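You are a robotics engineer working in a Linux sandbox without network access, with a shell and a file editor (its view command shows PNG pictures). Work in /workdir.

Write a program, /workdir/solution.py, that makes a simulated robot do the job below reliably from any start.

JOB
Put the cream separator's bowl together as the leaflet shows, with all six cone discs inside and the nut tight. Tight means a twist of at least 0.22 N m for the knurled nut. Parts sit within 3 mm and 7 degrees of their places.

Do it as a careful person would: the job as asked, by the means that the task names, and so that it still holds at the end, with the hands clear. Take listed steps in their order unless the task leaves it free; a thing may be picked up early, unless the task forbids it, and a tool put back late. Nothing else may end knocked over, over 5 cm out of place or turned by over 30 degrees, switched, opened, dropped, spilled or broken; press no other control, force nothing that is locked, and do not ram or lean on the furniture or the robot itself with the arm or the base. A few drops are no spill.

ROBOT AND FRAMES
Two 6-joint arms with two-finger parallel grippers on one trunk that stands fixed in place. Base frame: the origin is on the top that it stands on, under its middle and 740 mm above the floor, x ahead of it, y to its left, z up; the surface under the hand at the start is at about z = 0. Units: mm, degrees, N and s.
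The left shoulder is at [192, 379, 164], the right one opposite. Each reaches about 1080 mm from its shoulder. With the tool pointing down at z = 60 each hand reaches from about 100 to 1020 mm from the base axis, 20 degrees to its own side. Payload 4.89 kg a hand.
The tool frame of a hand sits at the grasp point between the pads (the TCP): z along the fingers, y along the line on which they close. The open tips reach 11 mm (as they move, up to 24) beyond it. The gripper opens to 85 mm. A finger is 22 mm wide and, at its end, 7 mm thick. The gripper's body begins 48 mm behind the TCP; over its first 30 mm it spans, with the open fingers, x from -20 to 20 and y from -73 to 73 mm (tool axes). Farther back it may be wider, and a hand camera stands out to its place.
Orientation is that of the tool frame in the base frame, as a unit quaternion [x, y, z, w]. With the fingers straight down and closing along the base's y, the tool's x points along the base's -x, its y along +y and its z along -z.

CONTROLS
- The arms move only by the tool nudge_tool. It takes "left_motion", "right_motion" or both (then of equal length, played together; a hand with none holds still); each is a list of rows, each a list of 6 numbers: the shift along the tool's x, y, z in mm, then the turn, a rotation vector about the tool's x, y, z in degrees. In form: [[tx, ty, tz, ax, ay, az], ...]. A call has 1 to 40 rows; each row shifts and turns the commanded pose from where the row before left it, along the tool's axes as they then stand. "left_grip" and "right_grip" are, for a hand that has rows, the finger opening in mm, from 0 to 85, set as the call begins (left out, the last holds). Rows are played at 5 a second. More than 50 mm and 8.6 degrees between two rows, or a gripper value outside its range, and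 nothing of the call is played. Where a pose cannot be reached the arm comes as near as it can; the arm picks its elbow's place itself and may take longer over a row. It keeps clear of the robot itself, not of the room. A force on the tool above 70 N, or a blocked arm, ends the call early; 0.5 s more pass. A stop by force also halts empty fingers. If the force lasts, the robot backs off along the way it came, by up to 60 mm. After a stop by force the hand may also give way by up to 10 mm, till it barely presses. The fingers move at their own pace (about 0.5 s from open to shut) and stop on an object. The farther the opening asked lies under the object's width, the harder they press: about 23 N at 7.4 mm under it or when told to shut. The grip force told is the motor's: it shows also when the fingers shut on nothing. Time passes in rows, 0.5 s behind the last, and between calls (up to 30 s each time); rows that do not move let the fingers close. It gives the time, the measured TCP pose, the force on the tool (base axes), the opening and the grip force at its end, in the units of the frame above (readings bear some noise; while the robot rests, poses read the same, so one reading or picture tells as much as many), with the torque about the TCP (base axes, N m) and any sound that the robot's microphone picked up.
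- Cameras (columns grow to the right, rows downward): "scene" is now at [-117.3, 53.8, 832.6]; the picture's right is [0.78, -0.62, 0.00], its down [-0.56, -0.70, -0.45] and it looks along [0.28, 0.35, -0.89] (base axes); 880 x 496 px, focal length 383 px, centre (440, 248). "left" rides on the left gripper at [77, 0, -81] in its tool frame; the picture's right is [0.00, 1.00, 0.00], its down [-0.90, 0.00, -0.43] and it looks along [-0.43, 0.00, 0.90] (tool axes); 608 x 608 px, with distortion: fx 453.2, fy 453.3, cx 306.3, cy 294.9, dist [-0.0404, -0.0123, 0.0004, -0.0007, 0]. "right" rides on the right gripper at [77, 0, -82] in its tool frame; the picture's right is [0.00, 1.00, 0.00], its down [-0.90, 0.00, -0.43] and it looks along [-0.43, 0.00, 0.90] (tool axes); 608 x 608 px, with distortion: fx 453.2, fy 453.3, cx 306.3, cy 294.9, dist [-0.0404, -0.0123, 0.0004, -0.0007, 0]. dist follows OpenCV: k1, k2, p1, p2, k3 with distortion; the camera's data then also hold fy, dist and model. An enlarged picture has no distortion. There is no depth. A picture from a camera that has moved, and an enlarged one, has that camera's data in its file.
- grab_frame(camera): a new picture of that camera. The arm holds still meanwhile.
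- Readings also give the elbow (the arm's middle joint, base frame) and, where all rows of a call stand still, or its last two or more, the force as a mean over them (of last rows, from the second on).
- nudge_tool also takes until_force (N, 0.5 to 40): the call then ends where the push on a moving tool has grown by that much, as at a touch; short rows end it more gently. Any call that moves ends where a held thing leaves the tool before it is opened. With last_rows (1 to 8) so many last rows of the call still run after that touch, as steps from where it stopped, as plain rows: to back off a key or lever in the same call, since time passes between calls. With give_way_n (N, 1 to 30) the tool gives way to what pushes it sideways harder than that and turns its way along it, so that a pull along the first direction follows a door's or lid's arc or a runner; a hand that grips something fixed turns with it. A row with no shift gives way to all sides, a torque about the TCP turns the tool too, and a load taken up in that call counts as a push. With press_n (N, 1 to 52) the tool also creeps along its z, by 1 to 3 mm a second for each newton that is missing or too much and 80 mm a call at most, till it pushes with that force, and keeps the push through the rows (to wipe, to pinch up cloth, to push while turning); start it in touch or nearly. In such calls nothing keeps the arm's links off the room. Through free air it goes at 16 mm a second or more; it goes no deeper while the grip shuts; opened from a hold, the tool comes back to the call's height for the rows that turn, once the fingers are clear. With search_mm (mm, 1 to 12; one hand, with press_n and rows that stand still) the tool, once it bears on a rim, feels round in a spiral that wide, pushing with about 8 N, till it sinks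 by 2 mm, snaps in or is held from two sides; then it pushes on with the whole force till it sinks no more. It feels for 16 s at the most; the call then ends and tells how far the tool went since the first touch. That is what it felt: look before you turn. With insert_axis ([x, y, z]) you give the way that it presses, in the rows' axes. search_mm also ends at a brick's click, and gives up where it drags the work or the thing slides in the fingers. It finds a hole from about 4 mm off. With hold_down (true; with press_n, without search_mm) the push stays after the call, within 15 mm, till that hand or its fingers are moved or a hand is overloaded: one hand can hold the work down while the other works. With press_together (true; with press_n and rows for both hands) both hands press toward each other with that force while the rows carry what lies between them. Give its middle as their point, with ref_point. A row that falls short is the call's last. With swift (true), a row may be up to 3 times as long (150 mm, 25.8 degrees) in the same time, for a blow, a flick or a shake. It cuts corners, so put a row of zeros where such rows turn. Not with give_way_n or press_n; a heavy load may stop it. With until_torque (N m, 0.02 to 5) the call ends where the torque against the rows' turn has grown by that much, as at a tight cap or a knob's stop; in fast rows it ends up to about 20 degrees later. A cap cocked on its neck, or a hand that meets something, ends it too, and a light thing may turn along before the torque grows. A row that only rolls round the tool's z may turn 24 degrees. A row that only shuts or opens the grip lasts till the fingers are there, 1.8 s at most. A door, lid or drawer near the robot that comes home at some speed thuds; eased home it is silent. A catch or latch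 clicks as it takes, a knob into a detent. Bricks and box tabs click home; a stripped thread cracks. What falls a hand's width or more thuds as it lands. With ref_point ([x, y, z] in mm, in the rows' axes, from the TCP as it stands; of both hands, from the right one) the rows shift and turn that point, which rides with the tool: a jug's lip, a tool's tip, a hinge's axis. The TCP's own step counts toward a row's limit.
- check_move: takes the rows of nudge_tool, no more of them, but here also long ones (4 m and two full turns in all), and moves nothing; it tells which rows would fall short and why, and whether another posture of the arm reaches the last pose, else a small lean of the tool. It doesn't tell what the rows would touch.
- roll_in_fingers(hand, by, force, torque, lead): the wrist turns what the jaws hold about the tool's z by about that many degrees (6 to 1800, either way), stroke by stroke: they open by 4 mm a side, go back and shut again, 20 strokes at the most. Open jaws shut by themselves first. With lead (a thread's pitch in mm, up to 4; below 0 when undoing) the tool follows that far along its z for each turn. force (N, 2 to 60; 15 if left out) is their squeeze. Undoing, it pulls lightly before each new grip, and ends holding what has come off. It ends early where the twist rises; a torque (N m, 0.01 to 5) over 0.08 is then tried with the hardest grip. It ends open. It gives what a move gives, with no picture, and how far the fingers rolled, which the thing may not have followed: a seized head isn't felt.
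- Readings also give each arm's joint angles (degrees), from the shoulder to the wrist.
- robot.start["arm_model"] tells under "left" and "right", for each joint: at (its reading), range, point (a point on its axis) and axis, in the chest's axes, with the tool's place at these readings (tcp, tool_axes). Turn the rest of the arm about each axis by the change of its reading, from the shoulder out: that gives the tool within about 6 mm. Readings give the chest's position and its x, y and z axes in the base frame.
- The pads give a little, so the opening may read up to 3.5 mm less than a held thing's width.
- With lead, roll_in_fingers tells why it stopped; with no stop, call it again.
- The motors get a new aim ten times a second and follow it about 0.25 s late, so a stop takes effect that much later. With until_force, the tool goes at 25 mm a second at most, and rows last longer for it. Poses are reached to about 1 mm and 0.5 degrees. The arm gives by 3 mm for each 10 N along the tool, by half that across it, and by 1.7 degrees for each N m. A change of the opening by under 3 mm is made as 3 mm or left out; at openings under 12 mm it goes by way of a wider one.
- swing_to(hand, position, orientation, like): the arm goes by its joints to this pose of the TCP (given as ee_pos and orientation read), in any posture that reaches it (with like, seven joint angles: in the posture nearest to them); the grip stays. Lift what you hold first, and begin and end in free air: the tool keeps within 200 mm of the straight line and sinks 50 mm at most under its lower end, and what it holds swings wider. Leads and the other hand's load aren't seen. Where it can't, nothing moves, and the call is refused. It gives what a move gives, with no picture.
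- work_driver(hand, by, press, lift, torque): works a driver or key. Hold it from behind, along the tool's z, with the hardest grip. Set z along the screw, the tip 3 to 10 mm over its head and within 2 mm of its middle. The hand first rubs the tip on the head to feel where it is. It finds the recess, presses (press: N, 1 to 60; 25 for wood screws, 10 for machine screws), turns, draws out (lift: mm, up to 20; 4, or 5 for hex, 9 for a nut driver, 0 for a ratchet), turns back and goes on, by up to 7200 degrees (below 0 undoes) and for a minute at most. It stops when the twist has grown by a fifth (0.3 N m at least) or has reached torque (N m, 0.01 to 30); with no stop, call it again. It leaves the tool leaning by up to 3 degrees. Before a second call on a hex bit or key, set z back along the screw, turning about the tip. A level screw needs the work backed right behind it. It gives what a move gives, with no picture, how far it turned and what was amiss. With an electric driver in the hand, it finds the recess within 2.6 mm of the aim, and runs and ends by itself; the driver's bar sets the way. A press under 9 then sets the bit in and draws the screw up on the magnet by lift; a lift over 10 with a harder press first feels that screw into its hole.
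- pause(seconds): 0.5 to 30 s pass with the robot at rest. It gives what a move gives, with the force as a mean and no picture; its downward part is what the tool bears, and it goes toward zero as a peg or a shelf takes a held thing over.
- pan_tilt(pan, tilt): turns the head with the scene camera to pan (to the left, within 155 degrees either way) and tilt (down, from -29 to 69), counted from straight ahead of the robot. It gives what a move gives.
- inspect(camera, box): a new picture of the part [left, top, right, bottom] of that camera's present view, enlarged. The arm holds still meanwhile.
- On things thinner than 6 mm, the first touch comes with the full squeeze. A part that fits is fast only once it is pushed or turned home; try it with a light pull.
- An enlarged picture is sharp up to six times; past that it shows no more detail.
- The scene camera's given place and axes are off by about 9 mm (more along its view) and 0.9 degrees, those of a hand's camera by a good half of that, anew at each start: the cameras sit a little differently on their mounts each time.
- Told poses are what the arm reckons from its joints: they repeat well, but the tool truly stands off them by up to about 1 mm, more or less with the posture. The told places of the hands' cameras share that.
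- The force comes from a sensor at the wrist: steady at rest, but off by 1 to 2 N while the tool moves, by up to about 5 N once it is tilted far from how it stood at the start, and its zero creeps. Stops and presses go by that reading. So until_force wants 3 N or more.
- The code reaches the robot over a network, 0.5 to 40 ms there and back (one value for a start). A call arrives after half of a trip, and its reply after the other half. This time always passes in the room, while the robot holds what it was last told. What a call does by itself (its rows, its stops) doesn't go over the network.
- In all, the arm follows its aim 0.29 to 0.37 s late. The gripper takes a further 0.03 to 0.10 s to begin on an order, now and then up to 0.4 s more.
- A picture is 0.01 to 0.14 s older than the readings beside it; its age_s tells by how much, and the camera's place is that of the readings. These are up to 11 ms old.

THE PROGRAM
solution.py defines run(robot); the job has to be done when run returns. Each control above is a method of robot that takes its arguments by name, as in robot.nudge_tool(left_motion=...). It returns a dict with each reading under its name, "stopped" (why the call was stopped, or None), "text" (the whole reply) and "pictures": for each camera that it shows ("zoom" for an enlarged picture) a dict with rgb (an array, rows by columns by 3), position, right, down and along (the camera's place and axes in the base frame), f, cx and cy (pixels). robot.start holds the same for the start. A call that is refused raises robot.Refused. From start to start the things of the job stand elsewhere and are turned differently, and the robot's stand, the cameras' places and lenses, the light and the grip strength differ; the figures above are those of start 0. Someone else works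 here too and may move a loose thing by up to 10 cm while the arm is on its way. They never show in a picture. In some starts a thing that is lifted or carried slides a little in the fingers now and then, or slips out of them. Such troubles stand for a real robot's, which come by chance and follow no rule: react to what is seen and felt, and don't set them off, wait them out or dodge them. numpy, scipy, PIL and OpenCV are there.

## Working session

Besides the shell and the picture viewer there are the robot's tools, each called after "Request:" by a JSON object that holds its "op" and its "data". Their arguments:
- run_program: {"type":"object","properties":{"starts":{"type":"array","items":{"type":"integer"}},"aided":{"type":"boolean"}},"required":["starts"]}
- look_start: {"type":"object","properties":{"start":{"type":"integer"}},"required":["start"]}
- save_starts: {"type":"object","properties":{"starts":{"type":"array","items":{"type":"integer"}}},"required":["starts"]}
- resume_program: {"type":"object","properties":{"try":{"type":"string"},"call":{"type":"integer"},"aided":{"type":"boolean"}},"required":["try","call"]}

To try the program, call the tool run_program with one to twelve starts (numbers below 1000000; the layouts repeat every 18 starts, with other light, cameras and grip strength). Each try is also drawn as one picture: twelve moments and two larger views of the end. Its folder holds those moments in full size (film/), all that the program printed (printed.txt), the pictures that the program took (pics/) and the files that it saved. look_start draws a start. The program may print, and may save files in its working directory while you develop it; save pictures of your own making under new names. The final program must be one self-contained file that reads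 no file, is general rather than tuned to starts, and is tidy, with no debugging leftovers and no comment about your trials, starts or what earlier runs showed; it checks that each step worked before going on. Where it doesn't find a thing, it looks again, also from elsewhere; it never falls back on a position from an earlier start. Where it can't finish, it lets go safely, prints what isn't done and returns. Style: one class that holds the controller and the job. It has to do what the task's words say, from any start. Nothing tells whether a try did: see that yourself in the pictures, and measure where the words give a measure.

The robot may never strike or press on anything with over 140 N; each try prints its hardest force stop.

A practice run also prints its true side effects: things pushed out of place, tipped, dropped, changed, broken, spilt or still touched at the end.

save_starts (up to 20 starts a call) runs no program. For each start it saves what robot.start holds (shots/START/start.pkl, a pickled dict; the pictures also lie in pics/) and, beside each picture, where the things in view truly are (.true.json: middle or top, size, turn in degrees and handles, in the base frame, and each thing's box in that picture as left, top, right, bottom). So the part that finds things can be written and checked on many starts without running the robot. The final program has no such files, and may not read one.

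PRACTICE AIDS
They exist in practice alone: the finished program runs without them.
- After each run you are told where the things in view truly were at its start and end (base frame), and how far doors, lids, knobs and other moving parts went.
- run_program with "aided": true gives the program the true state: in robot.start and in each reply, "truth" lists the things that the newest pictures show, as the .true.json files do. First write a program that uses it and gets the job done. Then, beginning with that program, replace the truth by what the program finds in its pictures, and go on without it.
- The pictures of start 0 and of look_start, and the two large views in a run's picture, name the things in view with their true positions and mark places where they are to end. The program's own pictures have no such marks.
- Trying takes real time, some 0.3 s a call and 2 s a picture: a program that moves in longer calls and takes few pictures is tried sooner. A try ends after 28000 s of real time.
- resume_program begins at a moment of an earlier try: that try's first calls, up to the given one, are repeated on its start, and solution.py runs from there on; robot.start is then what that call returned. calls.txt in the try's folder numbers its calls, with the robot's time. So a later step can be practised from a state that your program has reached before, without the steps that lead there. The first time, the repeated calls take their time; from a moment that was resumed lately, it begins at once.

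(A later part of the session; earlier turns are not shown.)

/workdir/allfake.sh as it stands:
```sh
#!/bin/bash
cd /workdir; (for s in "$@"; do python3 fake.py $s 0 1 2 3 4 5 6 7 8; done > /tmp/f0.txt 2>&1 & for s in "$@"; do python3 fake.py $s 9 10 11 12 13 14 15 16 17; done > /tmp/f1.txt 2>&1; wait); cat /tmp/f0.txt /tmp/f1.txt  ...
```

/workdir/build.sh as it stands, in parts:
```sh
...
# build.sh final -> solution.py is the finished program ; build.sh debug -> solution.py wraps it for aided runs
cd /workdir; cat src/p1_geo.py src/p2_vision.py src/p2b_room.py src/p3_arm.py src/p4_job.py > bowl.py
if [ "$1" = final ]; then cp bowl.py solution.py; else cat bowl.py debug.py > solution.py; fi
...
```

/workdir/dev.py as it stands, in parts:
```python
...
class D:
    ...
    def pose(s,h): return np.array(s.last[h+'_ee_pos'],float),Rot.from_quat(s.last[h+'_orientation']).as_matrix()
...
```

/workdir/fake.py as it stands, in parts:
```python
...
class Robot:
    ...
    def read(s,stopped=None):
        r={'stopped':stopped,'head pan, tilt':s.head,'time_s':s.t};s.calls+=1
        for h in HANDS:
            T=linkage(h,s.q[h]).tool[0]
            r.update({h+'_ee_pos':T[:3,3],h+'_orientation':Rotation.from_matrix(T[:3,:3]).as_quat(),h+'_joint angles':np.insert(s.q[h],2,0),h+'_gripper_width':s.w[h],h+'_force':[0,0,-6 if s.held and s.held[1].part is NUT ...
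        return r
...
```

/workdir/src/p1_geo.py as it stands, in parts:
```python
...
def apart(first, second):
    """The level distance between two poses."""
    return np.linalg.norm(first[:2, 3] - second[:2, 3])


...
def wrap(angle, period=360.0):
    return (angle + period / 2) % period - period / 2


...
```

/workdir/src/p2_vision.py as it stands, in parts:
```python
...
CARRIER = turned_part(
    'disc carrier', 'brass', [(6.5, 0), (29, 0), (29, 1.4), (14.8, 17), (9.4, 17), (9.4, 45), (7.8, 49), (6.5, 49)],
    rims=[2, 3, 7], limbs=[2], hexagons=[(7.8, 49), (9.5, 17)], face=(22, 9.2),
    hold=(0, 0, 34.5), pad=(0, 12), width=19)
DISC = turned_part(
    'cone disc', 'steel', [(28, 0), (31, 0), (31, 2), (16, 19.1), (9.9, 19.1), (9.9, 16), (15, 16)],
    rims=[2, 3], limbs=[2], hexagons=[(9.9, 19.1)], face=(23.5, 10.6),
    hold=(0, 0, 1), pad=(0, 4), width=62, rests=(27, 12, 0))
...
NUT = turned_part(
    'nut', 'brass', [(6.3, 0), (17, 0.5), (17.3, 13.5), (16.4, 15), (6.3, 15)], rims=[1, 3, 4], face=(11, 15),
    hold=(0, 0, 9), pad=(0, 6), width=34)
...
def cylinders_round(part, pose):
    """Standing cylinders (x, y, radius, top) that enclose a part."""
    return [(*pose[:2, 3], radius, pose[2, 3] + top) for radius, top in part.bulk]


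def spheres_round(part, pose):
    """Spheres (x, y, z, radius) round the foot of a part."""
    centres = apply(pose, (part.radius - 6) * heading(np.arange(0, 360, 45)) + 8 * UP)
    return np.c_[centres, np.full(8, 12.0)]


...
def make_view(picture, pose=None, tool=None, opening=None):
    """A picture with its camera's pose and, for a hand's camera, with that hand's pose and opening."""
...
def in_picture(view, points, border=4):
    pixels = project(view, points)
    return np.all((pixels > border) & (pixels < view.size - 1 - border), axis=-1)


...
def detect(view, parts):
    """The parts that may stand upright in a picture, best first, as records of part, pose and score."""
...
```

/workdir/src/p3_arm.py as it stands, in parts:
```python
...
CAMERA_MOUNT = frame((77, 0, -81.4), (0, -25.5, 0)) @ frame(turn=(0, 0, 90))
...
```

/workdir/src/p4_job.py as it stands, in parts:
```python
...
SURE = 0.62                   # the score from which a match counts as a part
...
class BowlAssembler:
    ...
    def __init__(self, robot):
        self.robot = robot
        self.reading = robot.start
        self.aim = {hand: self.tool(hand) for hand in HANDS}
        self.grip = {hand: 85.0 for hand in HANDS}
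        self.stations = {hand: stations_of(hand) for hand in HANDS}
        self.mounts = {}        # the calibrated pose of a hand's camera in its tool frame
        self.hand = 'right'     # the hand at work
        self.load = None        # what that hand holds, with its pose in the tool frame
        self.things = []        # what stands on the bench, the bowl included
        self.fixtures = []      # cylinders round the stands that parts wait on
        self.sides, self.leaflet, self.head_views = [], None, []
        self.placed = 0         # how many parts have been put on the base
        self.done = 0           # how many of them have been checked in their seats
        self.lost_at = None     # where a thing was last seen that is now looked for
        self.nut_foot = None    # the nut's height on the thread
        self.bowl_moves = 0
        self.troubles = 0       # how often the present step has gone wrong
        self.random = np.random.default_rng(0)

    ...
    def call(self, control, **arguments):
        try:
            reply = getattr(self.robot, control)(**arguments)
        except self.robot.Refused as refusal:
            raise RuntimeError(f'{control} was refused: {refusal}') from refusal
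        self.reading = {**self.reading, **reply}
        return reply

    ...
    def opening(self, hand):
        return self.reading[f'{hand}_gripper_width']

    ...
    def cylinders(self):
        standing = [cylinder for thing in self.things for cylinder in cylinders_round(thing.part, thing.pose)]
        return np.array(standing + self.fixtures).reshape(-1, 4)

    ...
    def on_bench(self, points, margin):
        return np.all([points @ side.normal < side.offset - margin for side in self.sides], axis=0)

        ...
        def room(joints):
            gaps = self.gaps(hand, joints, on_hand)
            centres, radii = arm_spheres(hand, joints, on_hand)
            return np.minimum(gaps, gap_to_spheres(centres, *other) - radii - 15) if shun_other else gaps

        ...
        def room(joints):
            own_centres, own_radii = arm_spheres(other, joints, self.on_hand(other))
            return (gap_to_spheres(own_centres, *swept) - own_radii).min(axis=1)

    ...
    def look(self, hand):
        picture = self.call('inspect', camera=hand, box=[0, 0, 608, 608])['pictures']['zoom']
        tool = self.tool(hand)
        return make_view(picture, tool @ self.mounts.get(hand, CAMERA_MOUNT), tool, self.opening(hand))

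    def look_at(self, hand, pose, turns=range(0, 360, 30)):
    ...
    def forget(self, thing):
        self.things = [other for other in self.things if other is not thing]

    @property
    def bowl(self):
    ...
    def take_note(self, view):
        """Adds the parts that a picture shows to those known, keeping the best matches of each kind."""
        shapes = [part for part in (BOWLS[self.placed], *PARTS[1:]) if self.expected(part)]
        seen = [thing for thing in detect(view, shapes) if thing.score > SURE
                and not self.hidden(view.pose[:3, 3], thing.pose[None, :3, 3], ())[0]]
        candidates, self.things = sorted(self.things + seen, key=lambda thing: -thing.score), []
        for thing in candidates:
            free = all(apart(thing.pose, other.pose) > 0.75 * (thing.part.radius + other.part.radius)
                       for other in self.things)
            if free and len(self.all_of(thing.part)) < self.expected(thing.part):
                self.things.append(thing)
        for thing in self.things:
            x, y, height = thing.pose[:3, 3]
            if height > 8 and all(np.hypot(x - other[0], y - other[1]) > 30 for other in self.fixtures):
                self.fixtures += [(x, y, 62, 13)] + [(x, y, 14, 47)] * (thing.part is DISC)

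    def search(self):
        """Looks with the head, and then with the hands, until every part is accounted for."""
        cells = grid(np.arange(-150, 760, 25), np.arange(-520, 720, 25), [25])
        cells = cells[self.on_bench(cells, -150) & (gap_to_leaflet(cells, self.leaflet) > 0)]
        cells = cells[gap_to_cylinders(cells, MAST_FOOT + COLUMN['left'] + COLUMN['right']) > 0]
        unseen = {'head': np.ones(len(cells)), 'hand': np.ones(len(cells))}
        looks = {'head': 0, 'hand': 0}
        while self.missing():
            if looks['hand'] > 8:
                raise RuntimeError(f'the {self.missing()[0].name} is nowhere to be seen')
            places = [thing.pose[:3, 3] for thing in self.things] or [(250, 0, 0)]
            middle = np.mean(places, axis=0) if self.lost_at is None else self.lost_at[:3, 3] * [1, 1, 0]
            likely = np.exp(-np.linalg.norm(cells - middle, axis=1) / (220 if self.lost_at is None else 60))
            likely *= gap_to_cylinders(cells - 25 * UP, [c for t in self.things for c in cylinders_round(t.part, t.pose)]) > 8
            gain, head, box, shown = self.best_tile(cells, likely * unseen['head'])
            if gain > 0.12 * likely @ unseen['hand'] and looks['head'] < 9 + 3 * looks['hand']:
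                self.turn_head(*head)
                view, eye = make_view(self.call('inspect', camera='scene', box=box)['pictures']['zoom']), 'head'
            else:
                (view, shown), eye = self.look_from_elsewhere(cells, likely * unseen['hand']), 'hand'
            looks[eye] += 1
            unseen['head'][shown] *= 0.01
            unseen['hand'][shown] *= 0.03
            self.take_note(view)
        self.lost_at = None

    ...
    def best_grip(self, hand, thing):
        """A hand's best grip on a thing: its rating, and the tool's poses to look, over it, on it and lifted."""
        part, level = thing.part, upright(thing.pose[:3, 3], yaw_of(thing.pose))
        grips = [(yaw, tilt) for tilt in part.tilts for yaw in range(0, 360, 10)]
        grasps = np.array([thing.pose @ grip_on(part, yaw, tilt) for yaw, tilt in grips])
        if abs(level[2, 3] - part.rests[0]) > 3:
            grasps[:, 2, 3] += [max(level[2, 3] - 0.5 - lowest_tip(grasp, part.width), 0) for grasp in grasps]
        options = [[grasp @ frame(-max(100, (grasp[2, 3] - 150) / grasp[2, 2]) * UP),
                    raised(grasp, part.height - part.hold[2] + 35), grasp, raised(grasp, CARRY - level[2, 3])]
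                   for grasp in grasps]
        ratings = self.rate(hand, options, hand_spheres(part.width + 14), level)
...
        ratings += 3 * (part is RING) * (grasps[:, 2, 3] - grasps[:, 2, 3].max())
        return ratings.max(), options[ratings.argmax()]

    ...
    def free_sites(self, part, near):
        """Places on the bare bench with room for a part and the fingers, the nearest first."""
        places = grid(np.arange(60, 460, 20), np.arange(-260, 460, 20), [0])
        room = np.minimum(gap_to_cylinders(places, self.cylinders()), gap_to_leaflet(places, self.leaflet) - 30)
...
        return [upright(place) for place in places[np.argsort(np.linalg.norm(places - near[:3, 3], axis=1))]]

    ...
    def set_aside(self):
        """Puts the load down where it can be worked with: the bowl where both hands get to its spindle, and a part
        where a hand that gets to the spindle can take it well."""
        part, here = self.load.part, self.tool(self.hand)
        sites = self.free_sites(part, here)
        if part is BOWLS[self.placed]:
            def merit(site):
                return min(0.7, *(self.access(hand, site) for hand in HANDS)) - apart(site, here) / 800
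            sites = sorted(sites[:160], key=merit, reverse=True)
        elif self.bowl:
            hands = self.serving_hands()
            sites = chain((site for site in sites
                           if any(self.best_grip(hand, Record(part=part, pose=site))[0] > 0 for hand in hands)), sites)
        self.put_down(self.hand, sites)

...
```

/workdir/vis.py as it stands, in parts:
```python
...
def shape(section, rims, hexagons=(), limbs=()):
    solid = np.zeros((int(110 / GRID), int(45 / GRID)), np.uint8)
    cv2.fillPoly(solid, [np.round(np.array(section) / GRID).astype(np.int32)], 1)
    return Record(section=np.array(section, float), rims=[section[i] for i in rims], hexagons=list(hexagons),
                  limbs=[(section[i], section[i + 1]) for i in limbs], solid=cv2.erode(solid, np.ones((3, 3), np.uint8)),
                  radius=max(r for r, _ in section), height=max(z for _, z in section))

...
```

```bash
cd /workdir && python3 - <<'EOF'
p='src/p2_vision.py';s=open(p).read()
def rep(a,b,cnt=1):
    global s
    assert s.count(a)>=1,a
    s=s.replace(a,b) if cnt==0 else s.replace(a,b,cnt)
rep('''def spheres_round(part, pose):''','''def stand_under(part, pose):
    """Standing cylinders that enclose the board, and for a disc the peg, on which a part waits."""
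    x, y, height = pose[:3, 3]
    if part.rests[0] == 0 or abs(height - part.rests[0]) > 3:
        return []
    return [(x, y, 62, 13), (x, y, 14, 47)] if part is DISC else [(x, y, 62, 13)]


def spheres_round(part, pose):''')
open(p,'w').write(s)
p='src/p4_job.py';s=open(p).read()
rep("# cylinders round the stands that parts wait on","# cylinders round the stands that parts have left")
rep("""        standing = [cylinder for thing in self.things for cylinder in cylinders_round(thing.part, thing.pose)]
""","""        standing = [cylinder for thing in self.things for shape in (cylinders_round, stand_under)
                    for cylinder in shape(thing.part, thing.pose)]
""")
a=s.index("        for thing in self.things:\n            x, y, height");b=s.index("    def search(")
s=s[:a]+"\n"+s[b:]
rep("""        self.things = [other for other in self.things if other is not thing]
""","""        self.things = [other for other in self.things if other is not thing]
        self.fixtures += stand_under(thing.part, thing.pose)
""")
rep('''        picture = self.call('inspect', camera=hand, box=[0, 0, 608, 608])['pictures']['zoom']
        tool = self.tool(hand)
        return make_view(picture, tool @ self.mounts.get(hand, CAMERA_MOUNT), tool, self.opening(hand))
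''','''        """A view from a hand's camera. It also corrects the places of the things that are known only roughly."""
        picture = self.call('inspect', camera=hand, box=[0, 0, 608, 608])['pictures']['zoom']
        tool = self.tool(hand)
        view = make_view(picture, tool @ self.mounts.get(hand, CAMERA_MOUNT), tool, self.opening(hand))
        rough = [thing for thing in self.things if thing.score < 1 and in_picture(view, thing.pose[:3, 3], 20)]
        for found in detect(view, {thing.part.name: thing.part for thing in rough}.values())[::-1]:
            for thing in rough:
                if found.part is thing.part and found.score > SURE and apart(found.pose, thing.pose) < 45:
                    thing.pose, thing.score = found.pose, 1.0 if hand in self.mounts else found.score
        return view
''')
rep("ratings -= [(1 + (part is NUT)) * abs(tilt - part.tilts[0]) + (part is CARRIER) * abs(wrap(yaw - 30, 60)) for yaw, tilt in grips]",
"ratings -= [(tilt < 0) * (100 - tilt) + (part is CARRIER) * abs(wrap(yaw - 30, 60)) for yaw, tilt in grips]")
rep("""        places = places[self.on_bench(places, 110)""","""        if self.lost_at is not None:
            room[np.linalg.norm(places - self.lost_at[:3, 3] * [1, 1, 0], axis=1) < 150] = 0
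        places = places[self.on_bench(places, 110)""")
rep("[0] > 0 for hand in hands)), sites)","[0] > 10 for hand in hands)), sites)")
open(p,'w').write(s)
EOF
./allfake.sh 0 | grep -v "done 11.*nut \[\]$" ; V=1 python3 fake.py 0 17 2>&1 | grep -B6 -m1 "no clear" | cut -c1-160
```

```text
2 Step 6: no clear way for the left hand.
4 Step 7: no clear way for the left hand.
6 Step 8: no clear way for the left hand.
3 Step 9: no clear way for the left hand.
4 Step 10: no clear way for the left hand.
12 Step 11: no clear way for the left hand.
1 == L17 seed0 done 10 sim 505 calls 313 cpu 31 ? ? ? R:base [157. 283.]->[  80. -160.] R:seal [180. 107.]->[140. 240.] R:seal R:disc R:c R:c R:c L:c L:c L:c [378. 414.]->[280. 220.] L:c L:top L:hood [131. -62.]->[120. -60.] L:hood L:nut [-26. 105.]->[ 60. 100
PLAN left False [ -16.   -1.  121.  120.   90. -106.] [ -16.   -1.  121.  120.   90. -106.] 2
    l 5 [513. 414.  96.] [ -16.    4.  125.  130.   90. -106.] 76.0
    l 2 [513. 414.  43.] [ -16.   10.  129.  139.   90. -106.] 76.0
    l 2 [513. 414.  43.] [ -16.   10.  129.  139.   90. -106.] 62
    l 7 [513. 414. 142.] [ -16.   -0.  122.  122.   90. -106.] 62
PLAN left False [ -16.   -0.  122.  122.   90. -106.] [ 69.  13. 106. 120.  90.  99.] 3
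Step 6: no clear way for the left hand.
```

```bash
cd /workdir && ls && wc -l src/*.py debug.py fake.py && cat build.sh
```

```text
__pycache__
allfake.sh
bowl.py
build.sh
calib.pkl
debug.py
dev.py
exp.py
fake.py
geo.py
kin.py
layouts.pkl
lib.py
meas.py
mklayouts.py
mont.py
off.py
old
pics
res.pkl
runs
shots
solution.py
src
start0
views.pkl
vis.py
   82 src/p1_geo.py
  315 src/p2_vision.py
   68 src/p2b_room.py
  178 src/p3_arm.py
  852 src/p4_job.py
   59 debug.py
  133 fake.py
 1687 total
#!/bin/bash
# build.sh final -> solution.py is the finished program ; build.sh debug -> solution.py wraps it for aided runs
cd /workdir; cat src/p1_geo.py src/p2_vision.py src/p2b_room.py src/p3_arm.py src/p4_job.py > bowl.py
if [ "$1" = final ]; then cp bowl.py solution.py; else cat bowl.py debug.py > solution.py; fi
python3 -m py_compile solution.py
```

```bash
cd /workdir && cat src/p4_job.py
```

```text
# ------------------------------------------------------------------------------------------------------- the job

HEAD_POSES = ((-20, 52), (60, 52), (20, 63))
TILE = np.array([266, 150])   # the part of the head's view that is enlarged at a time
SURE = 0.62                   # the score from which a match counts as a part
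CARRY = 126.0                 # the height of a held part's foot over the spindle's foot
STAND_OFF = 57.0              # how far past the spindle the hand goes, so that its camera sees both spindle and load
PALM_LIMIT = 58.0             # the lowest TCP at which the palm clears the spindle
BOSS_LIMIT = 51.0             # the lowest TCP at which the fingers that hold the ring clear the base's boss
THREAD_TOP = 102.3            # the height of the nut's foot where it meets the thread
PITCH = 2.0                   # of the spindle's thread
TIGHT = 0.28                  # N m, with room for the sensor's noise over the 0.22 that are asked
MOST_TROUBLES = 12            # how often one step is tried
GIVE = 0.3                    # mm that the arm gives for each newton along the tool


class BowlAssembler:
    """The controller and the job. A step that goes wrong raises RuntimeError, and is then tried again."""

    def __init__(self, robot):
        self.robot = robot
        self.reading = robot.start
        self.aim = {hand: self.tool(hand) for hand in HANDS}
        self.grip = {hand: 85.0 for hand in HANDS}
        self.stations = {hand: stations_of(hand) for hand in HANDS}
        self.mounts = {}        # the calibrated pose of a hand's camera in its tool frame
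        self.hand = 'right'     # the hand at work
        self.load = None        # what that hand holds, with its pose in the tool frame
        self.things = []        # what stands on the bench, the bowl included
        self.fixtures = []      # cylinders round the stands that parts have left
        self.sides, self.leaflet, self.head_views = [], None, []
        self.placed = 0         # how many parts have been put on the base
        self.done = 0           # how many of them have been checked in their seats
        self.lost_at = None     # where a thing was last seen that is now looked for
        self.nut_foot = None    # the nut's height on the thread
        self.bowl_moves = 0
        self.troubles = 0       # how often the present step has gone wrong
        self.random = np.random.default_rng(0)

    # ----- readings and moves

    def call(self, control, **arguments):
        try:
            reply = getattr(self.robot, control)(**arguments)
        except self.robot.Refused as refusal:
            raise RuntimeError(f'{control} was refused: {refusal}') from refusal
        self.reading = {**self.reading, **reply}
        return reply

    def tool(self, hand):
        pose = frame(self.reading[f'{hand}_ee_pos'])
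        pose[:3, :3] = Rotation.from_quat(self.reading[f'{hand}_orientation']).as_matrix()
        return pose

    def joints(self, hand):
        return np.delete(self.reading[f'{hand}_joint angles'], 2)

    def opening(self, hand):
        return self.reading[f'{hand}_gripper_width']

    def nudge(self, hand, poses, twist=8.0, **options):
        """Takes the tool through the poses, and gives the reason if it was stopped on the way."""
        rows = [row for leg in zip([self.aim[hand], *poses], poses) for row in rows_between(*leg, twist)]
        stopped = None
        while rows and not stopped:
            motion = {f'{hand}_motion': rows[:40], f'{hand}_grip': self.grip[hand]}
            stopped, rows = self.call('nudge_tool', **motion, **options)['stopped'], rows[40:]
        self.aim[hand] = self.tool(hand) if stopped else poses[-1]
        if 'press_n' in options:
            pressed = self.tool(hand)[2, 3] - GIVE * self.reading[f'{hand}_force'][2]
            self.aim[hand] = raised(self.aim[hand], pressed - self.aim[hand][2, 3])
        self.check_hold()
        return stopped

    def check_hold(self):
        """Notices a lost load. One that was lost over the bowl is first looked for on the spindle."""
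        if self.load and self.opening(self.hand) < self.load.part.width - 5:
            part, self.lost_at, self.load = self.load.part, self.tool(self.hand) @ self.load.pose, None
            if self.bowl and part is STEPS[self.done][0] and apart(self.lost_at, self.bowl.pose) < 45:
                self.count_placed(self.done + 1)
            raise RuntimeError(f'the {part.name} slipped out of the fingers')

    def move(self, hand, *poses):
        """Goes through free air by the poses and comes to rest at the last. What it misses by corrects the aim."""
        goal = poses[-1]
        for _ in range(3):
            stopped = self.nudge(hand, [*poses, goal])
            if stopped:
                raise RuntimeError(f'the {hand} hand was {stopped}')
            miss = inverse(goal) @ self.tool(hand)
            if np.linalg.norm(miss[:3, 3]) < 1.5 and np.linalg.norm(turn_of(miss)) < 1.5:
                self.aim[hand] = goal @ frame(0.3 * miss[:3, 3], 0.3 * turn_of(miss))
                return
            self.aim[hand], poses = self.tool(hand), ()
            if np.linalg.norm(miss[:3, 3]) > 15:
                break
        raise RuntimeError(f'the {hand} hand fell short')

    def lower(self, hand, pose):
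        """Goes gently to a pose or till the tool meets something, and gives how far above the pose it ended."""
        self.nudge(hand, [pose], until_force=5)
        return self.tool(hand)[2, 3] - pose[2, 3]

    def set_fingers(self, hand, opening):
        self.grip[hand] = float(opening)
        self.nudge(hand, [self.aim[hand]] * 2)

    # ----- the room as the arms meet it

    def on_hand(self, hand):
        carrying = self.load and hand == self.hand
        return hand_spheres(self.opening(hand), spheres_round(self.load.part, self.load.pose) if carrying else ())

    def spheres(self, *hands):
        """Centres and radii of the spheres round these arms as they stand."""
        arms = [arm_spheres(hand, self.joints(hand), self.on_hand(hand)) for hand in hands]
        return np.vstack([centres[0] for centres, _ in arms]), np.concatenate([radii for _, radii in arms])

    def cylinders(self):
        standing = [cylinder for thing in self.things for shape in (cylinders_round, stand_under)
                    for cylinder in shape(thing.part, thing.pose)]
        return np.array(standing + self.fixtures).reshape(-1, 4)

    def gaps(self, hand, joints, on_hand, target=None):
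        """For each posture and sphere of an arm, the room that is left; the other arm is taken to make way.
        On their way the fingers keep above all parts. At a target the margin round the parts is small, and the
        fingers may touch what stands there."""
        centres, radii = arm_spheres(hand, joints, on_hand)
        cylinders = self.cylinders()
        parts = np.minimum(gap_to_cylinders(centres, cylinders), centres[..., 2]) - 20
        if target is None:
            parts[:, FINGERS_FROM:] = np.minimum(parts[:, FINGERS_FROM:], centres[:, FINGERS_FROM:, 2] - 108)
        else:
            fingers = centres[:, FINGERS_FROM:]
            others = cylinders[(np.linalg.norm(cylinders[:, :2] - target[:2, 3], axis=1) > 12)
                               & (cylinders[:, 3] > target[2, 3] + 1)]
            parts[:, FOREARM_FROM:] += 16
            parts[:, FINGERS_FROM:] = gap_to_cylinders(fingers, others) - 2
        column = gap_to_cylinders(centres, COLUMN[hand]) - 25
        column[:, :WRIST_FROM - 4] = 1e3
        body = np.minimum(gap_to_spheres(centres, MAST[:, :3], MAST[:, 3]),
                          gap_to_cylinders(centres, MAST_FOOT + COLUMN[OTHER[hand]])) - 6
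        walls = [gap_to_wall(centres, side) for side in self.sides if side.wall]
        leaflet = gap_to_leaflet(centres, self.leaflet) - 32
        return np.min([parts, column, body, leaflet, gap_to_itself(centres, radii), *walls], axis=0) - radii

    def rate(self, hand, options, on_hand, target=None):
        """How good each list of tool poses is for a hand: roomy and near, or -inf where one isn't clear.
        After repeated trouble the ratings are shuffled a little, so that other ways get their turn."""
        joints = np.array([[joints_for(hand, tool) for tool in tools] for tools in options])
        valid = within_limits(joints).all(axis=1)
        room = np.full(len(options), -1.0)
        if valid.any():
            room[valid] = self.gaps(hand, joints[valid].reshape(-1, 6), on_hand, target).reshape(valid.sum(), -1).min(1)
        way = np.linalg.norm((joints[:, 0] - self.joints(hand)) * JOINT_LEVER, axis=1)
        shuffle = np.random.default_rng(self.troubles).uniform(-20, 20, len(options)) * (self.troubles > 1)
        return np.where(room > 0, np.minimum(room, 25) - way / 60 + shuffle, -np.inf)

    def on_bench(self, points, margin):
        return np.all([points @ side.normal < side.offset - margin for side in self.sides], axis=0)

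    def clear_stations(self, hand):
        stations = self.stations[hand]
        places = linkage(hand, stations).tool[:, :3, 3]
        stations = stations[self.on_bench(places, 110) | (places[:, 2] > 450)]
        return stations[self.gaps(hand, stations, self.on_hand(hand)).min(axis=1) > 0]

    # ----- planning

    def plan(self, hand, goal, shun_other):
        """Postures that lead an arm to the goal, or None. Where an end is cramped, it only may not get more so."""
        on_hand, other = self.on_hand(hand), self.spheres(OTHER[hand])

        def room(joints):
            gaps = self.gaps(hand, joints, on_hand)
            centres, radii = arm_spheres(hand, joints, on_hand)
            return np.minimum(gaps, gap_to_spheres(centres, *other) - radii - 15) if shun_other else gaps

        def clear(first, second):
            return (room(postures_between(nodes[first], nodes[second])) >= least).all()

        nodes = np.array([self.joints(hand), goal])
        least = room(nodes).min(axis=0).clip(None, 0) - 2
        if clear(0, 1):
            return nodes
        stations = self.clear_stations(hand)
        stations[:, 5] = np.interp(self.random.uniform(-0.5, 1.5, len(stations)), (0, 1), nodes[:, 5])
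        stations[::4, 5] = self.random.uniform(-160, 160, len(stations[::4]))
        lifted = [joints_for(hand, raised(tool, rise)) for tool in linkage(hand, nodes).tool for rise in (40, 90, 160)]
        stations = np.vstack([stations, lifted])
        stations = stations[within_limits(stations)]
        nodes = np.vstack([nodes, stations[(room(stations) >= least).all(axis=1)]])
        costs = cdist(nodes * JOINT_LEVER, nodes * JOINT_LEVER) ** 1.5
        checked = set()
        for _ in range(1200):
            before = dijkstra(costs, indices=1, return_predecessors=True)[1]
            path = [0]
            while path[-1] not in (1, -9999):
                path.append(before[path[-1]])
            if path[-1] != 1:
                return None
            for leg in sorted(set(zip(path, path[1:])) - checked):
                checked.add(leg)
                if not clear(*leg):
                    costs[leg] = costs[leg[::-1]] = 0
            if all(costs[leg] for leg in zip(path, path[1:])):
                corners = [0]
                while corners[-1] != 1:
                    corners.append(next(node for node in path[::-1] if clear(corners[-1], node)))
                return nodes[corners]
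        return None

    def follow(self, hand, corners, ending=()):
        """Takes an arm along planned postures; the poses of an ending stand in for the last of them."""
        poses = []
        for start, end in zip(corners, corners[1:]):
            if linkage(hand, postures_between(start, end)).reach.min() > 90:
                tools = linkage(hand, postures_between(start, end, 40.0)).tool
                poses += [*tools[1:], tools[-1]]
                continue
            if poses:
                self.move(hand, *poses)
            self.swing(hand, postures_between(start, end, 110.0)[1:])
            poses = [self.aim[hand]]
        self.move(hand, *poses[:-2], *(ending or poses[-1:]))

    def swing(self, hand, postures):
        """Goes joint by joint, which rows cannot do where the wrist passes over the arm's own column."""
        arm = linkage(hand, postures)
        for joints, tool in zip(postures[abs(arm.reach) > 40], arm.tool[abs(arm.reach) > 40]):
            reply = self.call('swing_to', hand=hand, position=tool[:3, 3].tolist(), like=np.insert(joints, 2, 0).tolist(),
                              orientation=Rotation.from_matrix(tool[:3, :3]).as_quat().tolist())
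            self.aim[hand] = self.tool(hand)
            self.check_hold()
            if reply['stopped']:
                raise RuntimeError(f'the {hand} arm was stopped: {reply["stopped"]}')

    def make_way(self, hand, postures):
        """Parks the other arm clear of these postures of the hand's arm, and tells whether it is clear."""
        other = OTHER[hand]
        centres, radii = arm_spheres(hand, postures, self.on_hand(hand))
        swept = centres.reshape(-1, 3), np.tile(radii, len(postures))

        def room(joints):
            own_centres, own_radii = arm_spheres(other, joints, self.on_hand(other))
            return (gap_to_spheres(own_centres, *swept) - own_radii).min(axis=1)

        if room(self.joints(other))[0] > 25:
            return True
        if self.bowl is None and not self.load:
            return False
        stations = self.clear_stations(other)
        places, rooms = linkage(other, stations).tool[:, :3, 3], room(stations)
        off_the_work = cdist(places, [thing.pose[:3, 3] for thing in self.things]).min(axis=1).clip(None, 550)
        way = np.linalg.norm((stations - self.joints(other)) * JOINT_LEVER, axis=1)
        from_home = np.maximum(SIDE[other] * places[:, 1], -250)
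        order = np.argsort(way / 20 + from_home - rooms.clip(None, 160) - off_the_work / 3)
        for index in order[rooms[order] > 25][:4]:
            path = self.plan(other, stations[index], shun_other=True)
            if path is not None:
                self.follow(other, path)
                return True
        return False

    def travel(self, hand, tool, onward=(), then=()):
        """Takes a hand to a pose round all that is in the way, and then straight through some more. The other arm
        also leaves room for the onward poses."""
        goals = np.array([joints_for(hand, pose) for pose in (tool, *onward)])
        if not np.isfinite(goals).all():
            raise RuntimeError(f'the {hand} hand cannot reach there')
        path = self.plan(hand, goals[0], shun_other=False)
        if path is not None:
            swept = [postures_between(start, end, 50.0) for start, end in zip(path, path[1:])]
            if not self.make_way(hand, np.vstack([*swept, goals])):
                path = self.plan(hand, goals[0], shun_other=True) if self.make_way(hand, goals) else None
< truncated lines 276-562 >
...f.leaflet) - 30)
        if self.lost_at is not None:
            room[np.linalg.norm(places - self.lost_at[:3, 3] * [1, 1, 0], axis=1) < 150] = 0
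        places = places[self.on_bench(places, 110) & (room > part.radius + 20)]
        return [upright(place) for place in places[np.argsort(np.linalg.norm(places - near[:3, 3], axis=1))]]

    def put_down(self, hand, sites):
        """Stands the load on the first of the sites that the hand can get to."""
        part = self.load.part

        def way_down(site):
            lowered = [site @ upright((0, 0, 0), yaw) @ inverse(self.load.pose) for yaw in range(0, 360, 20)]
            options = [[raised(tool, CARRY), raised(tool, 50), tool] for tool in lowered]
            ratings = self.rate(hand, options, self.on_hand(hand), site)
            return options[ratings.argmax()] if np.isfinite(ratings.max()) else None

        for site in sites:
            way = way_down(site)
            if way:
                self.travel(hand, way[0], way[1:])
                with suppress(RuntimeError):
                    self.measure_load(self.look(hand))
                way = way_down(site)
            if way:
                self.travel(hand, way[0], way[1:])
                if self.lower(hand, raised(way[-1], -4)) > 12:
                    raise RuntimeError(f'the {part.name} met something on its way down')
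                pose = self.tool(hand) @ self.load.pose
                self.things.append(Record(part=part, pose=upright((*pose[:2, 3], 0), yaw_of(pose)), score=2.0))
                self.let_go(hand)
                return
        raise RuntimeError(f'there is no room to put the {part.name} down')

    def set_aside(self):
        """Puts the load down where it can be worked with: the bowl where both hands get to its spindle, and a part
        where a hand that gets to the spindle can take it well."""
        part, here = self.load.part, self.tool(self.hand)
        sites = self.free_sites(part, here)
        if part is BOWLS[self.placed]:
            def merit(site):
                return min(0.7, *(self.access(hand, site) for hand in HANDS)) - apart(site, here) / 800
            sites = sorted(sites[:160], key=merit, reverse=True)
        elif self.bowl:
            hands = self.serving_hands()
            sites = chain((site for site in sites
                           if any(self.best_grip(hand, Record(part=part, pose=site))[0] > 10 for hand in hands)), sites)
        self.put_down(self.hand, sites)

    def bring_bowl_within_reach(self):
        """Moves the bowl if no hand gets to its spindle, or not the hand that some disc needs."""
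        hands = self.serving_hands()
        if hands and all(self.hand_for([disc], hands) or not self.hand_for([disc], HANDS) for disc in self.all_of(DISC)):
            return
        choice = self.hand_for([self.bowl], HANDS)
        if choice and self.bowl_moves < 4:
            self.take(*choice)
            self.bowl_moves += 1
            self.set_aside()

    # ----- the spindle

    def way_to_seat(self, hand, foot):
        """The best way to put the load on the spindle, or None. A disc's hexagon goes on the carrier's, and the nut
        has to be held straight, from where there is room to turn it."""
        part, grip, bowl = self.load.part, inverse(self.load.pose), self.bowl.pose
        yaws = range(0, 360, 60 if part is DISC else 15)
        foot = (THREAD_TOP if part is NUT else foot) - 2
        options = [self.way_onto(part, grip, bowl @ upright((0, 0, 0), yaw), foot) for yaw in yaws]
        ratings = self.rate(hand, options, hand_spheres(part.width + 12), bowl)
        if not np.isfinite(ratings.max()) or part is NUT and lean_of(grip) < 173:
            return None
        if part is NUT:
            first = self.stroke(hand)[0]
            ratings -= [abs(wrap(yaw_of(way[-1]) + 180 - first)) / 4 for way in options]
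        return options[ratings.argmax()]

    def measure_load(self, view):
        part, tool = self.load.part, view.tool
        for spread in ((3, 3, 3, 7, 7), (9, 9, 9, 22, 22)):
            pose, support = fit(view, part, tool @ self.load.pose, spread, pivot=inverse(self.load.pose)[:3, 3])
            if support > 0.55:
                self.load.pose = inverse(tool) @ pose
                return
        raise RuntimeError(f'the {part.name} cannot be made out in the fingers')

    def measure_bowl(self, view):
        """Corrects the bowl's place, to the edges that guide a load on; forgets the bowl if it isn't there."""
        bowl = self.bowl
        others = [(self.load.part, view.tool @ self.load.pose)] if self.load else []
        shapes = BOWLS[self.done:self.placed + 1]
        poses = [fit(view, shape, bowl.pose, (25, 25, 0, 0, 0), others)[0] for shape in shapes]
        scores = [likeness(view, shape, pose, others) for shape, pose in zip(shapes, poses)]
        pose, support = poses[np.argmax(scores)], 1.0
        if self.load:
            pose, support = fit(view, guide_of(bowl.part, self.load.part), pose, (1, 1, 0, 0, 0), others)
        if support < 0.4 or max(scores) < 0.5:
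            self.forget(bowl)
            self.lost_at = bowl.pose
            raise RuntimeError('the bowl is no longer where it was seen')
        bowl.pose, bowl.score = pose, 2.0

    def thread_on(self, hand, foot):
        """Lowers the load over the spindle, down to its seat or as far as the fingers can go with it."""
        part, way = self.load.part, self.way_to_seat(hand, foot)
        for _ in range(3):
            self.travel(hand, way[0], way[1:])
            view = self.look(hand)
            self.measure_load(view)
            self.measure_bowl(view)
            way = self.way_to_seat(hand, foot)
            if way is None:
                raise RuntimeError(f'the {part.name} cannot be got onto the spindle as it is held')
            if apart(view.tool, way[0]) < 12:
                break
        self.travel(hand, way[1], way[2:])
        short = self.lower(hand, way[2])
        if short > 4.5:
            raise RuntimeError(f'the {part.name} stuck {short:.0f} mm above its place')

    def find_last_part(self, hand, part, foot):
        """The pose of the part last put on, and whether it lies at this height. Looks from more sides if it doesn't
        seem to; a part that isn't on the spindle at all counts as lost."""
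        for turns in (range(0, 360, 30), range(60, 301, 30), range(60, 301, 30)):
            view = self.look_at(hand, raised(self.bowl.pose, foot), turns)
            self.measure_bowl(view)
            seat, others = raised(self.bowl.pose, foot), [(BOWLS[self.done], self.bowl.pose)]
            poses = [fit(view, part, raised(seat, rise), spread, others, pivot=part.height / 2 * UP)[0]
                     for rise, spread in ((0, (2, 2, 6, 6, 6)), (14, (5, 5, 16, 14, 14)))]
            scores = [likeness(view, part, pose, others) - doubt for pose, doubt in zip(poses, (0, 0.05))]
            pose = poses[np.argmax(scores)]
            offset = pose[:3, 3] - seat[:3, 3]
            if max(scores) > 0.55 and np.abs(offset).max() < 2.5 and lean_of(pose) < 5:
                return pose, True
        if max(scores) > 0.55 and (offset[2] > 0 or part is NUT):
            return pose, False
        self.count_placed(self.done)
        self.lost_at, self.nut_foot = self.bowl.pose, None
        raise RuntimeError(f'the {part.name} is not on the spindle')

    # ----- the nut

    def stroke(self, hand):
        """The tool's yaws from which and to which it has the most room to turn on the nut."""
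        level = self.bowl.pose[:3, 3] + 117 * UP
        link = linkage(hand, joints_for(hand, pointing_down(level, 0))).link[0]
        yaws = np.degrees(np.arctan2(link[1], link[0])) + np.arange(150, -151, -10)
        options = [[pointing_down(level, yaw)] for yaw in yaws]
        clear = np.isfinite(self.rate(hand, options, hand_spheres(46), self.bowl.pose))
        ends = np.flatnonzero(np.diff(np.r_[0, clear, 0])).reshape(-1, 2)
        if not len(ends) or np.ptp(ends, axis=1).max() < 7:
            raise RuntimeError(f'the {hand} hand has no room to turn the nut')
        first, beyond = ends[np.ptp(ends, axis=1).argmax()]
        return yaws[first], yaws[beyond - 1]

    def roll(self, hand, degrees, lead=0.0, **options):
        """Rolls the tool about its own axis, clockwise from above; gives the angle it went and why it stopped."""
        start, angles = self.joints(hand)[5], np.linspace(0, degrees, 2 + int(abs(degrees) / (15 if lead else 22)))
        poses = [self.aim[hand] @ frame(lead * angle / 360 * UP, angle * UP) for angle in angles[1:]]
        stopped = self.nudge(hand, poses, 23.0, **options)
        return SIDE[hand] * (self.joints(hand)[5] - start), stopped

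    def twist(self, hand):
        return self.reading[f'{hand}_wrist_torque'][2]

    def regrip_nut(self, hand, yaw, height):
        """Takes the nut anew, with the tool at this yaw and the fingertips at this height.
        Gives what the sensor read of twist while the fingers were open."""
        self.set_fingers(hand, NUT.width + 12)
        place = self.bowl.pose[:3, 3] + (height + tip_reach(NUT.width)) * UP
        present = yaw_of(self.aim[hand]) + 180
        self.nudge(hand, [pointing_down(place, present)])
        self.roll(hand, 20 - (yaw - present + 20) % 360)
        self.move(hand, pointing_down(place, yaw))
        zero = self.twist(hand)
        self.set_fingers(hand, 0)
        if abs(self.opening(hand) - NUT.width) > 4:
            raise RuntimeError('the fingers missed the nut')
        return zero

    def start_nut(self, hand):
        """Turns the nut, which rests on the spindle, into the thread and tries it with a light pull."""
        swing = (yaw_of(self.aim[hand]) + 190 - self.stroke(hand)[1]) % 360 - 10
        axis = upright(self.bowl.pose[:3, 3])
        poses = [axis @ upright((0, 0, 0), -angle) @ inverse(axis) @ self.aim[hand]
                 for angle in np.linspace(0, swing, 2 + int(swing / 7.9))]
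        if not self.make_way(hand, np.array([joints_for(hand, pose) for pose in poses[::3]])):
            raise RuntimeError('the other arm is in the way')
        self.nudge(hand, poses, press_n=5)
        turned = self.tool(hand)
        self.nudge(hand, [raised(turned, rise) for rise in (0.5, 1.0, 1.5, 2.0, 2.0, 2.0)])
        if self.reading[f'{hand}_force'][2] > -3.5 and self.tool(hand)[2, 3] > turned[2, 3] + 1.2:
            raise RuntimeError('the nut did not take the thread')
        self.nut_foot = THREAD_TOP - PITCH * swing / 360

    def run_nut_down(self, hand, seat):
        first, last = self.stroke(hand)
        for _ in range(int(3200 / (first - last))):
            self.regrip_nut(hand, first, self.nut_foot + 4)
            angle, stopped = self.roll(hand, first - last, PITCH, until_torque=0.12)
            self.nut_foot = max(seat, self.nut_foot - PITCH * angle / 360)
            if stopped and self.nut_foot < seat + 2:
                self.nut_foot = seat
                return
        raise RuntimeError('the nut did not run down to the hood')

    def tighten_nut(self, hand):
        """Twists the nut while pressing the bowl to the bench, so that it doesn't turn along too soon. A reading
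        counts if the fingers, which creep down the nut, are still clear of the hood; two such have to be tight."""
        first, tight = self.stroke(hand)[0], 0
        for press in (16, 16, 18, 18, 20, 20, 22):
            zero = self.regrip_nut(hand, first, self.nut_foot + 7.5)
            self.nudge(hand, [self.aim[hand] @ frame(turn=angle * UP) for angle in (0, 0, 0, 3, 6, 9, 12)], press_n=press)
            clear = self.tool(hand)[2, 3] - tip_reach(NUT.width) > self.nut_foot + 0.8
            tight += clear and self.twist(hand) - zero > TIGHT
            if tight == 2:
                self.set_fingers(hand, NUT.width + 12)
                self.draw_up(hand)
                return
        raise RuntimeError('the nut did not come tight')

    # ----- the job

    def fetch(self, part, foot):
        """Sees to it that the working hand holds such a part, and so that it can put it on the spindle."""
        for _ in range(3):
            if self.load and self.load.part is BOWLS[self.placed]:
                self.set_aside()
            self.search()
            if not self.load:
                self.bring_bowl_within_reach()
                things = self.all_of(part)
                choice = self.hand_for(things, self.serving_hands()) or self.hand_for(things, HANDS)
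                if choice is None:
                    raise RuntimeError(f'neither hand can get at the {part.name}')
                self.take(*choice)
            if self.way_to_seat(self.hand, foot):
                return
            self.set_aside()
        raise RuntimeError(f'neither hand can get the {part.name} onto the spindle')

    def do_step(self, part, foot):
        if self.placed == self.done:
            self.fetch(part, foot)
            self.thread_on(self.hand, foot)
            if part is NUT:
                self.start_nut(self.hand)
            self.count_placed(self.done + 1)
            self.let_go(self.hand)
        self.search()
        if self.nut_foot is not None:
            pose, as_reckoned = self.find_last_part(self.hand, NUT, self.nut_foot)
            self.nut_foot = self.nut_foot if as_reckoned else pose[2, 3]
            self.run_nut_down(self.hand, foot)
            self.tighten_nut(self.hand)
        pose, seated = self.find_last_part(self.hand, part, foot)
        if not seated:
            if self.nut_foot is None:
                self.count_placed(self.done)
                self.things.append(Record(part=part, pose=pose, score=2.0))
            raise RuntimeError(f'the {part.name} does not lie in its seat')
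        self.done += 1

    def back_off(self, put_down):
        """After trouble, draws the working hand up with its load or with loose fingers, and may put the load down."""
        try:
            if not self.load and self.grip[self.hand] == 0:
                self.set_fingers(self.hand, min(self.opening(self.hand) + 12, 85))
            self.draw_up(self.hand)
            if self.load and put_down:
                self.set_aside()
        except RuntimeError as trouble:
            print(f'While backing off: {trouble}.')

    def run(self):
        self.survey()
        while self.done < len(STEPS) and self.troubles < MOST_TROUBLES:
            try:
                self.do_step(*STEPS[self.done])
                self.troubles = 0
            except RuntimeError as trouble:
                print(f'Step {self.done + 1}: {trouble}.')
                self.troubles += 1
                self.back_off(put_down=self.troubles % 4 == 0)
        if self.done == len(STEPS):
            print('The bowl is together and the nut is tight.')
        else:
            print('Not done:', ', '.join(part.name for part, _ in STEPS[self.done:]))


def run(robot):
    BowlAssembler(robot).run()
```

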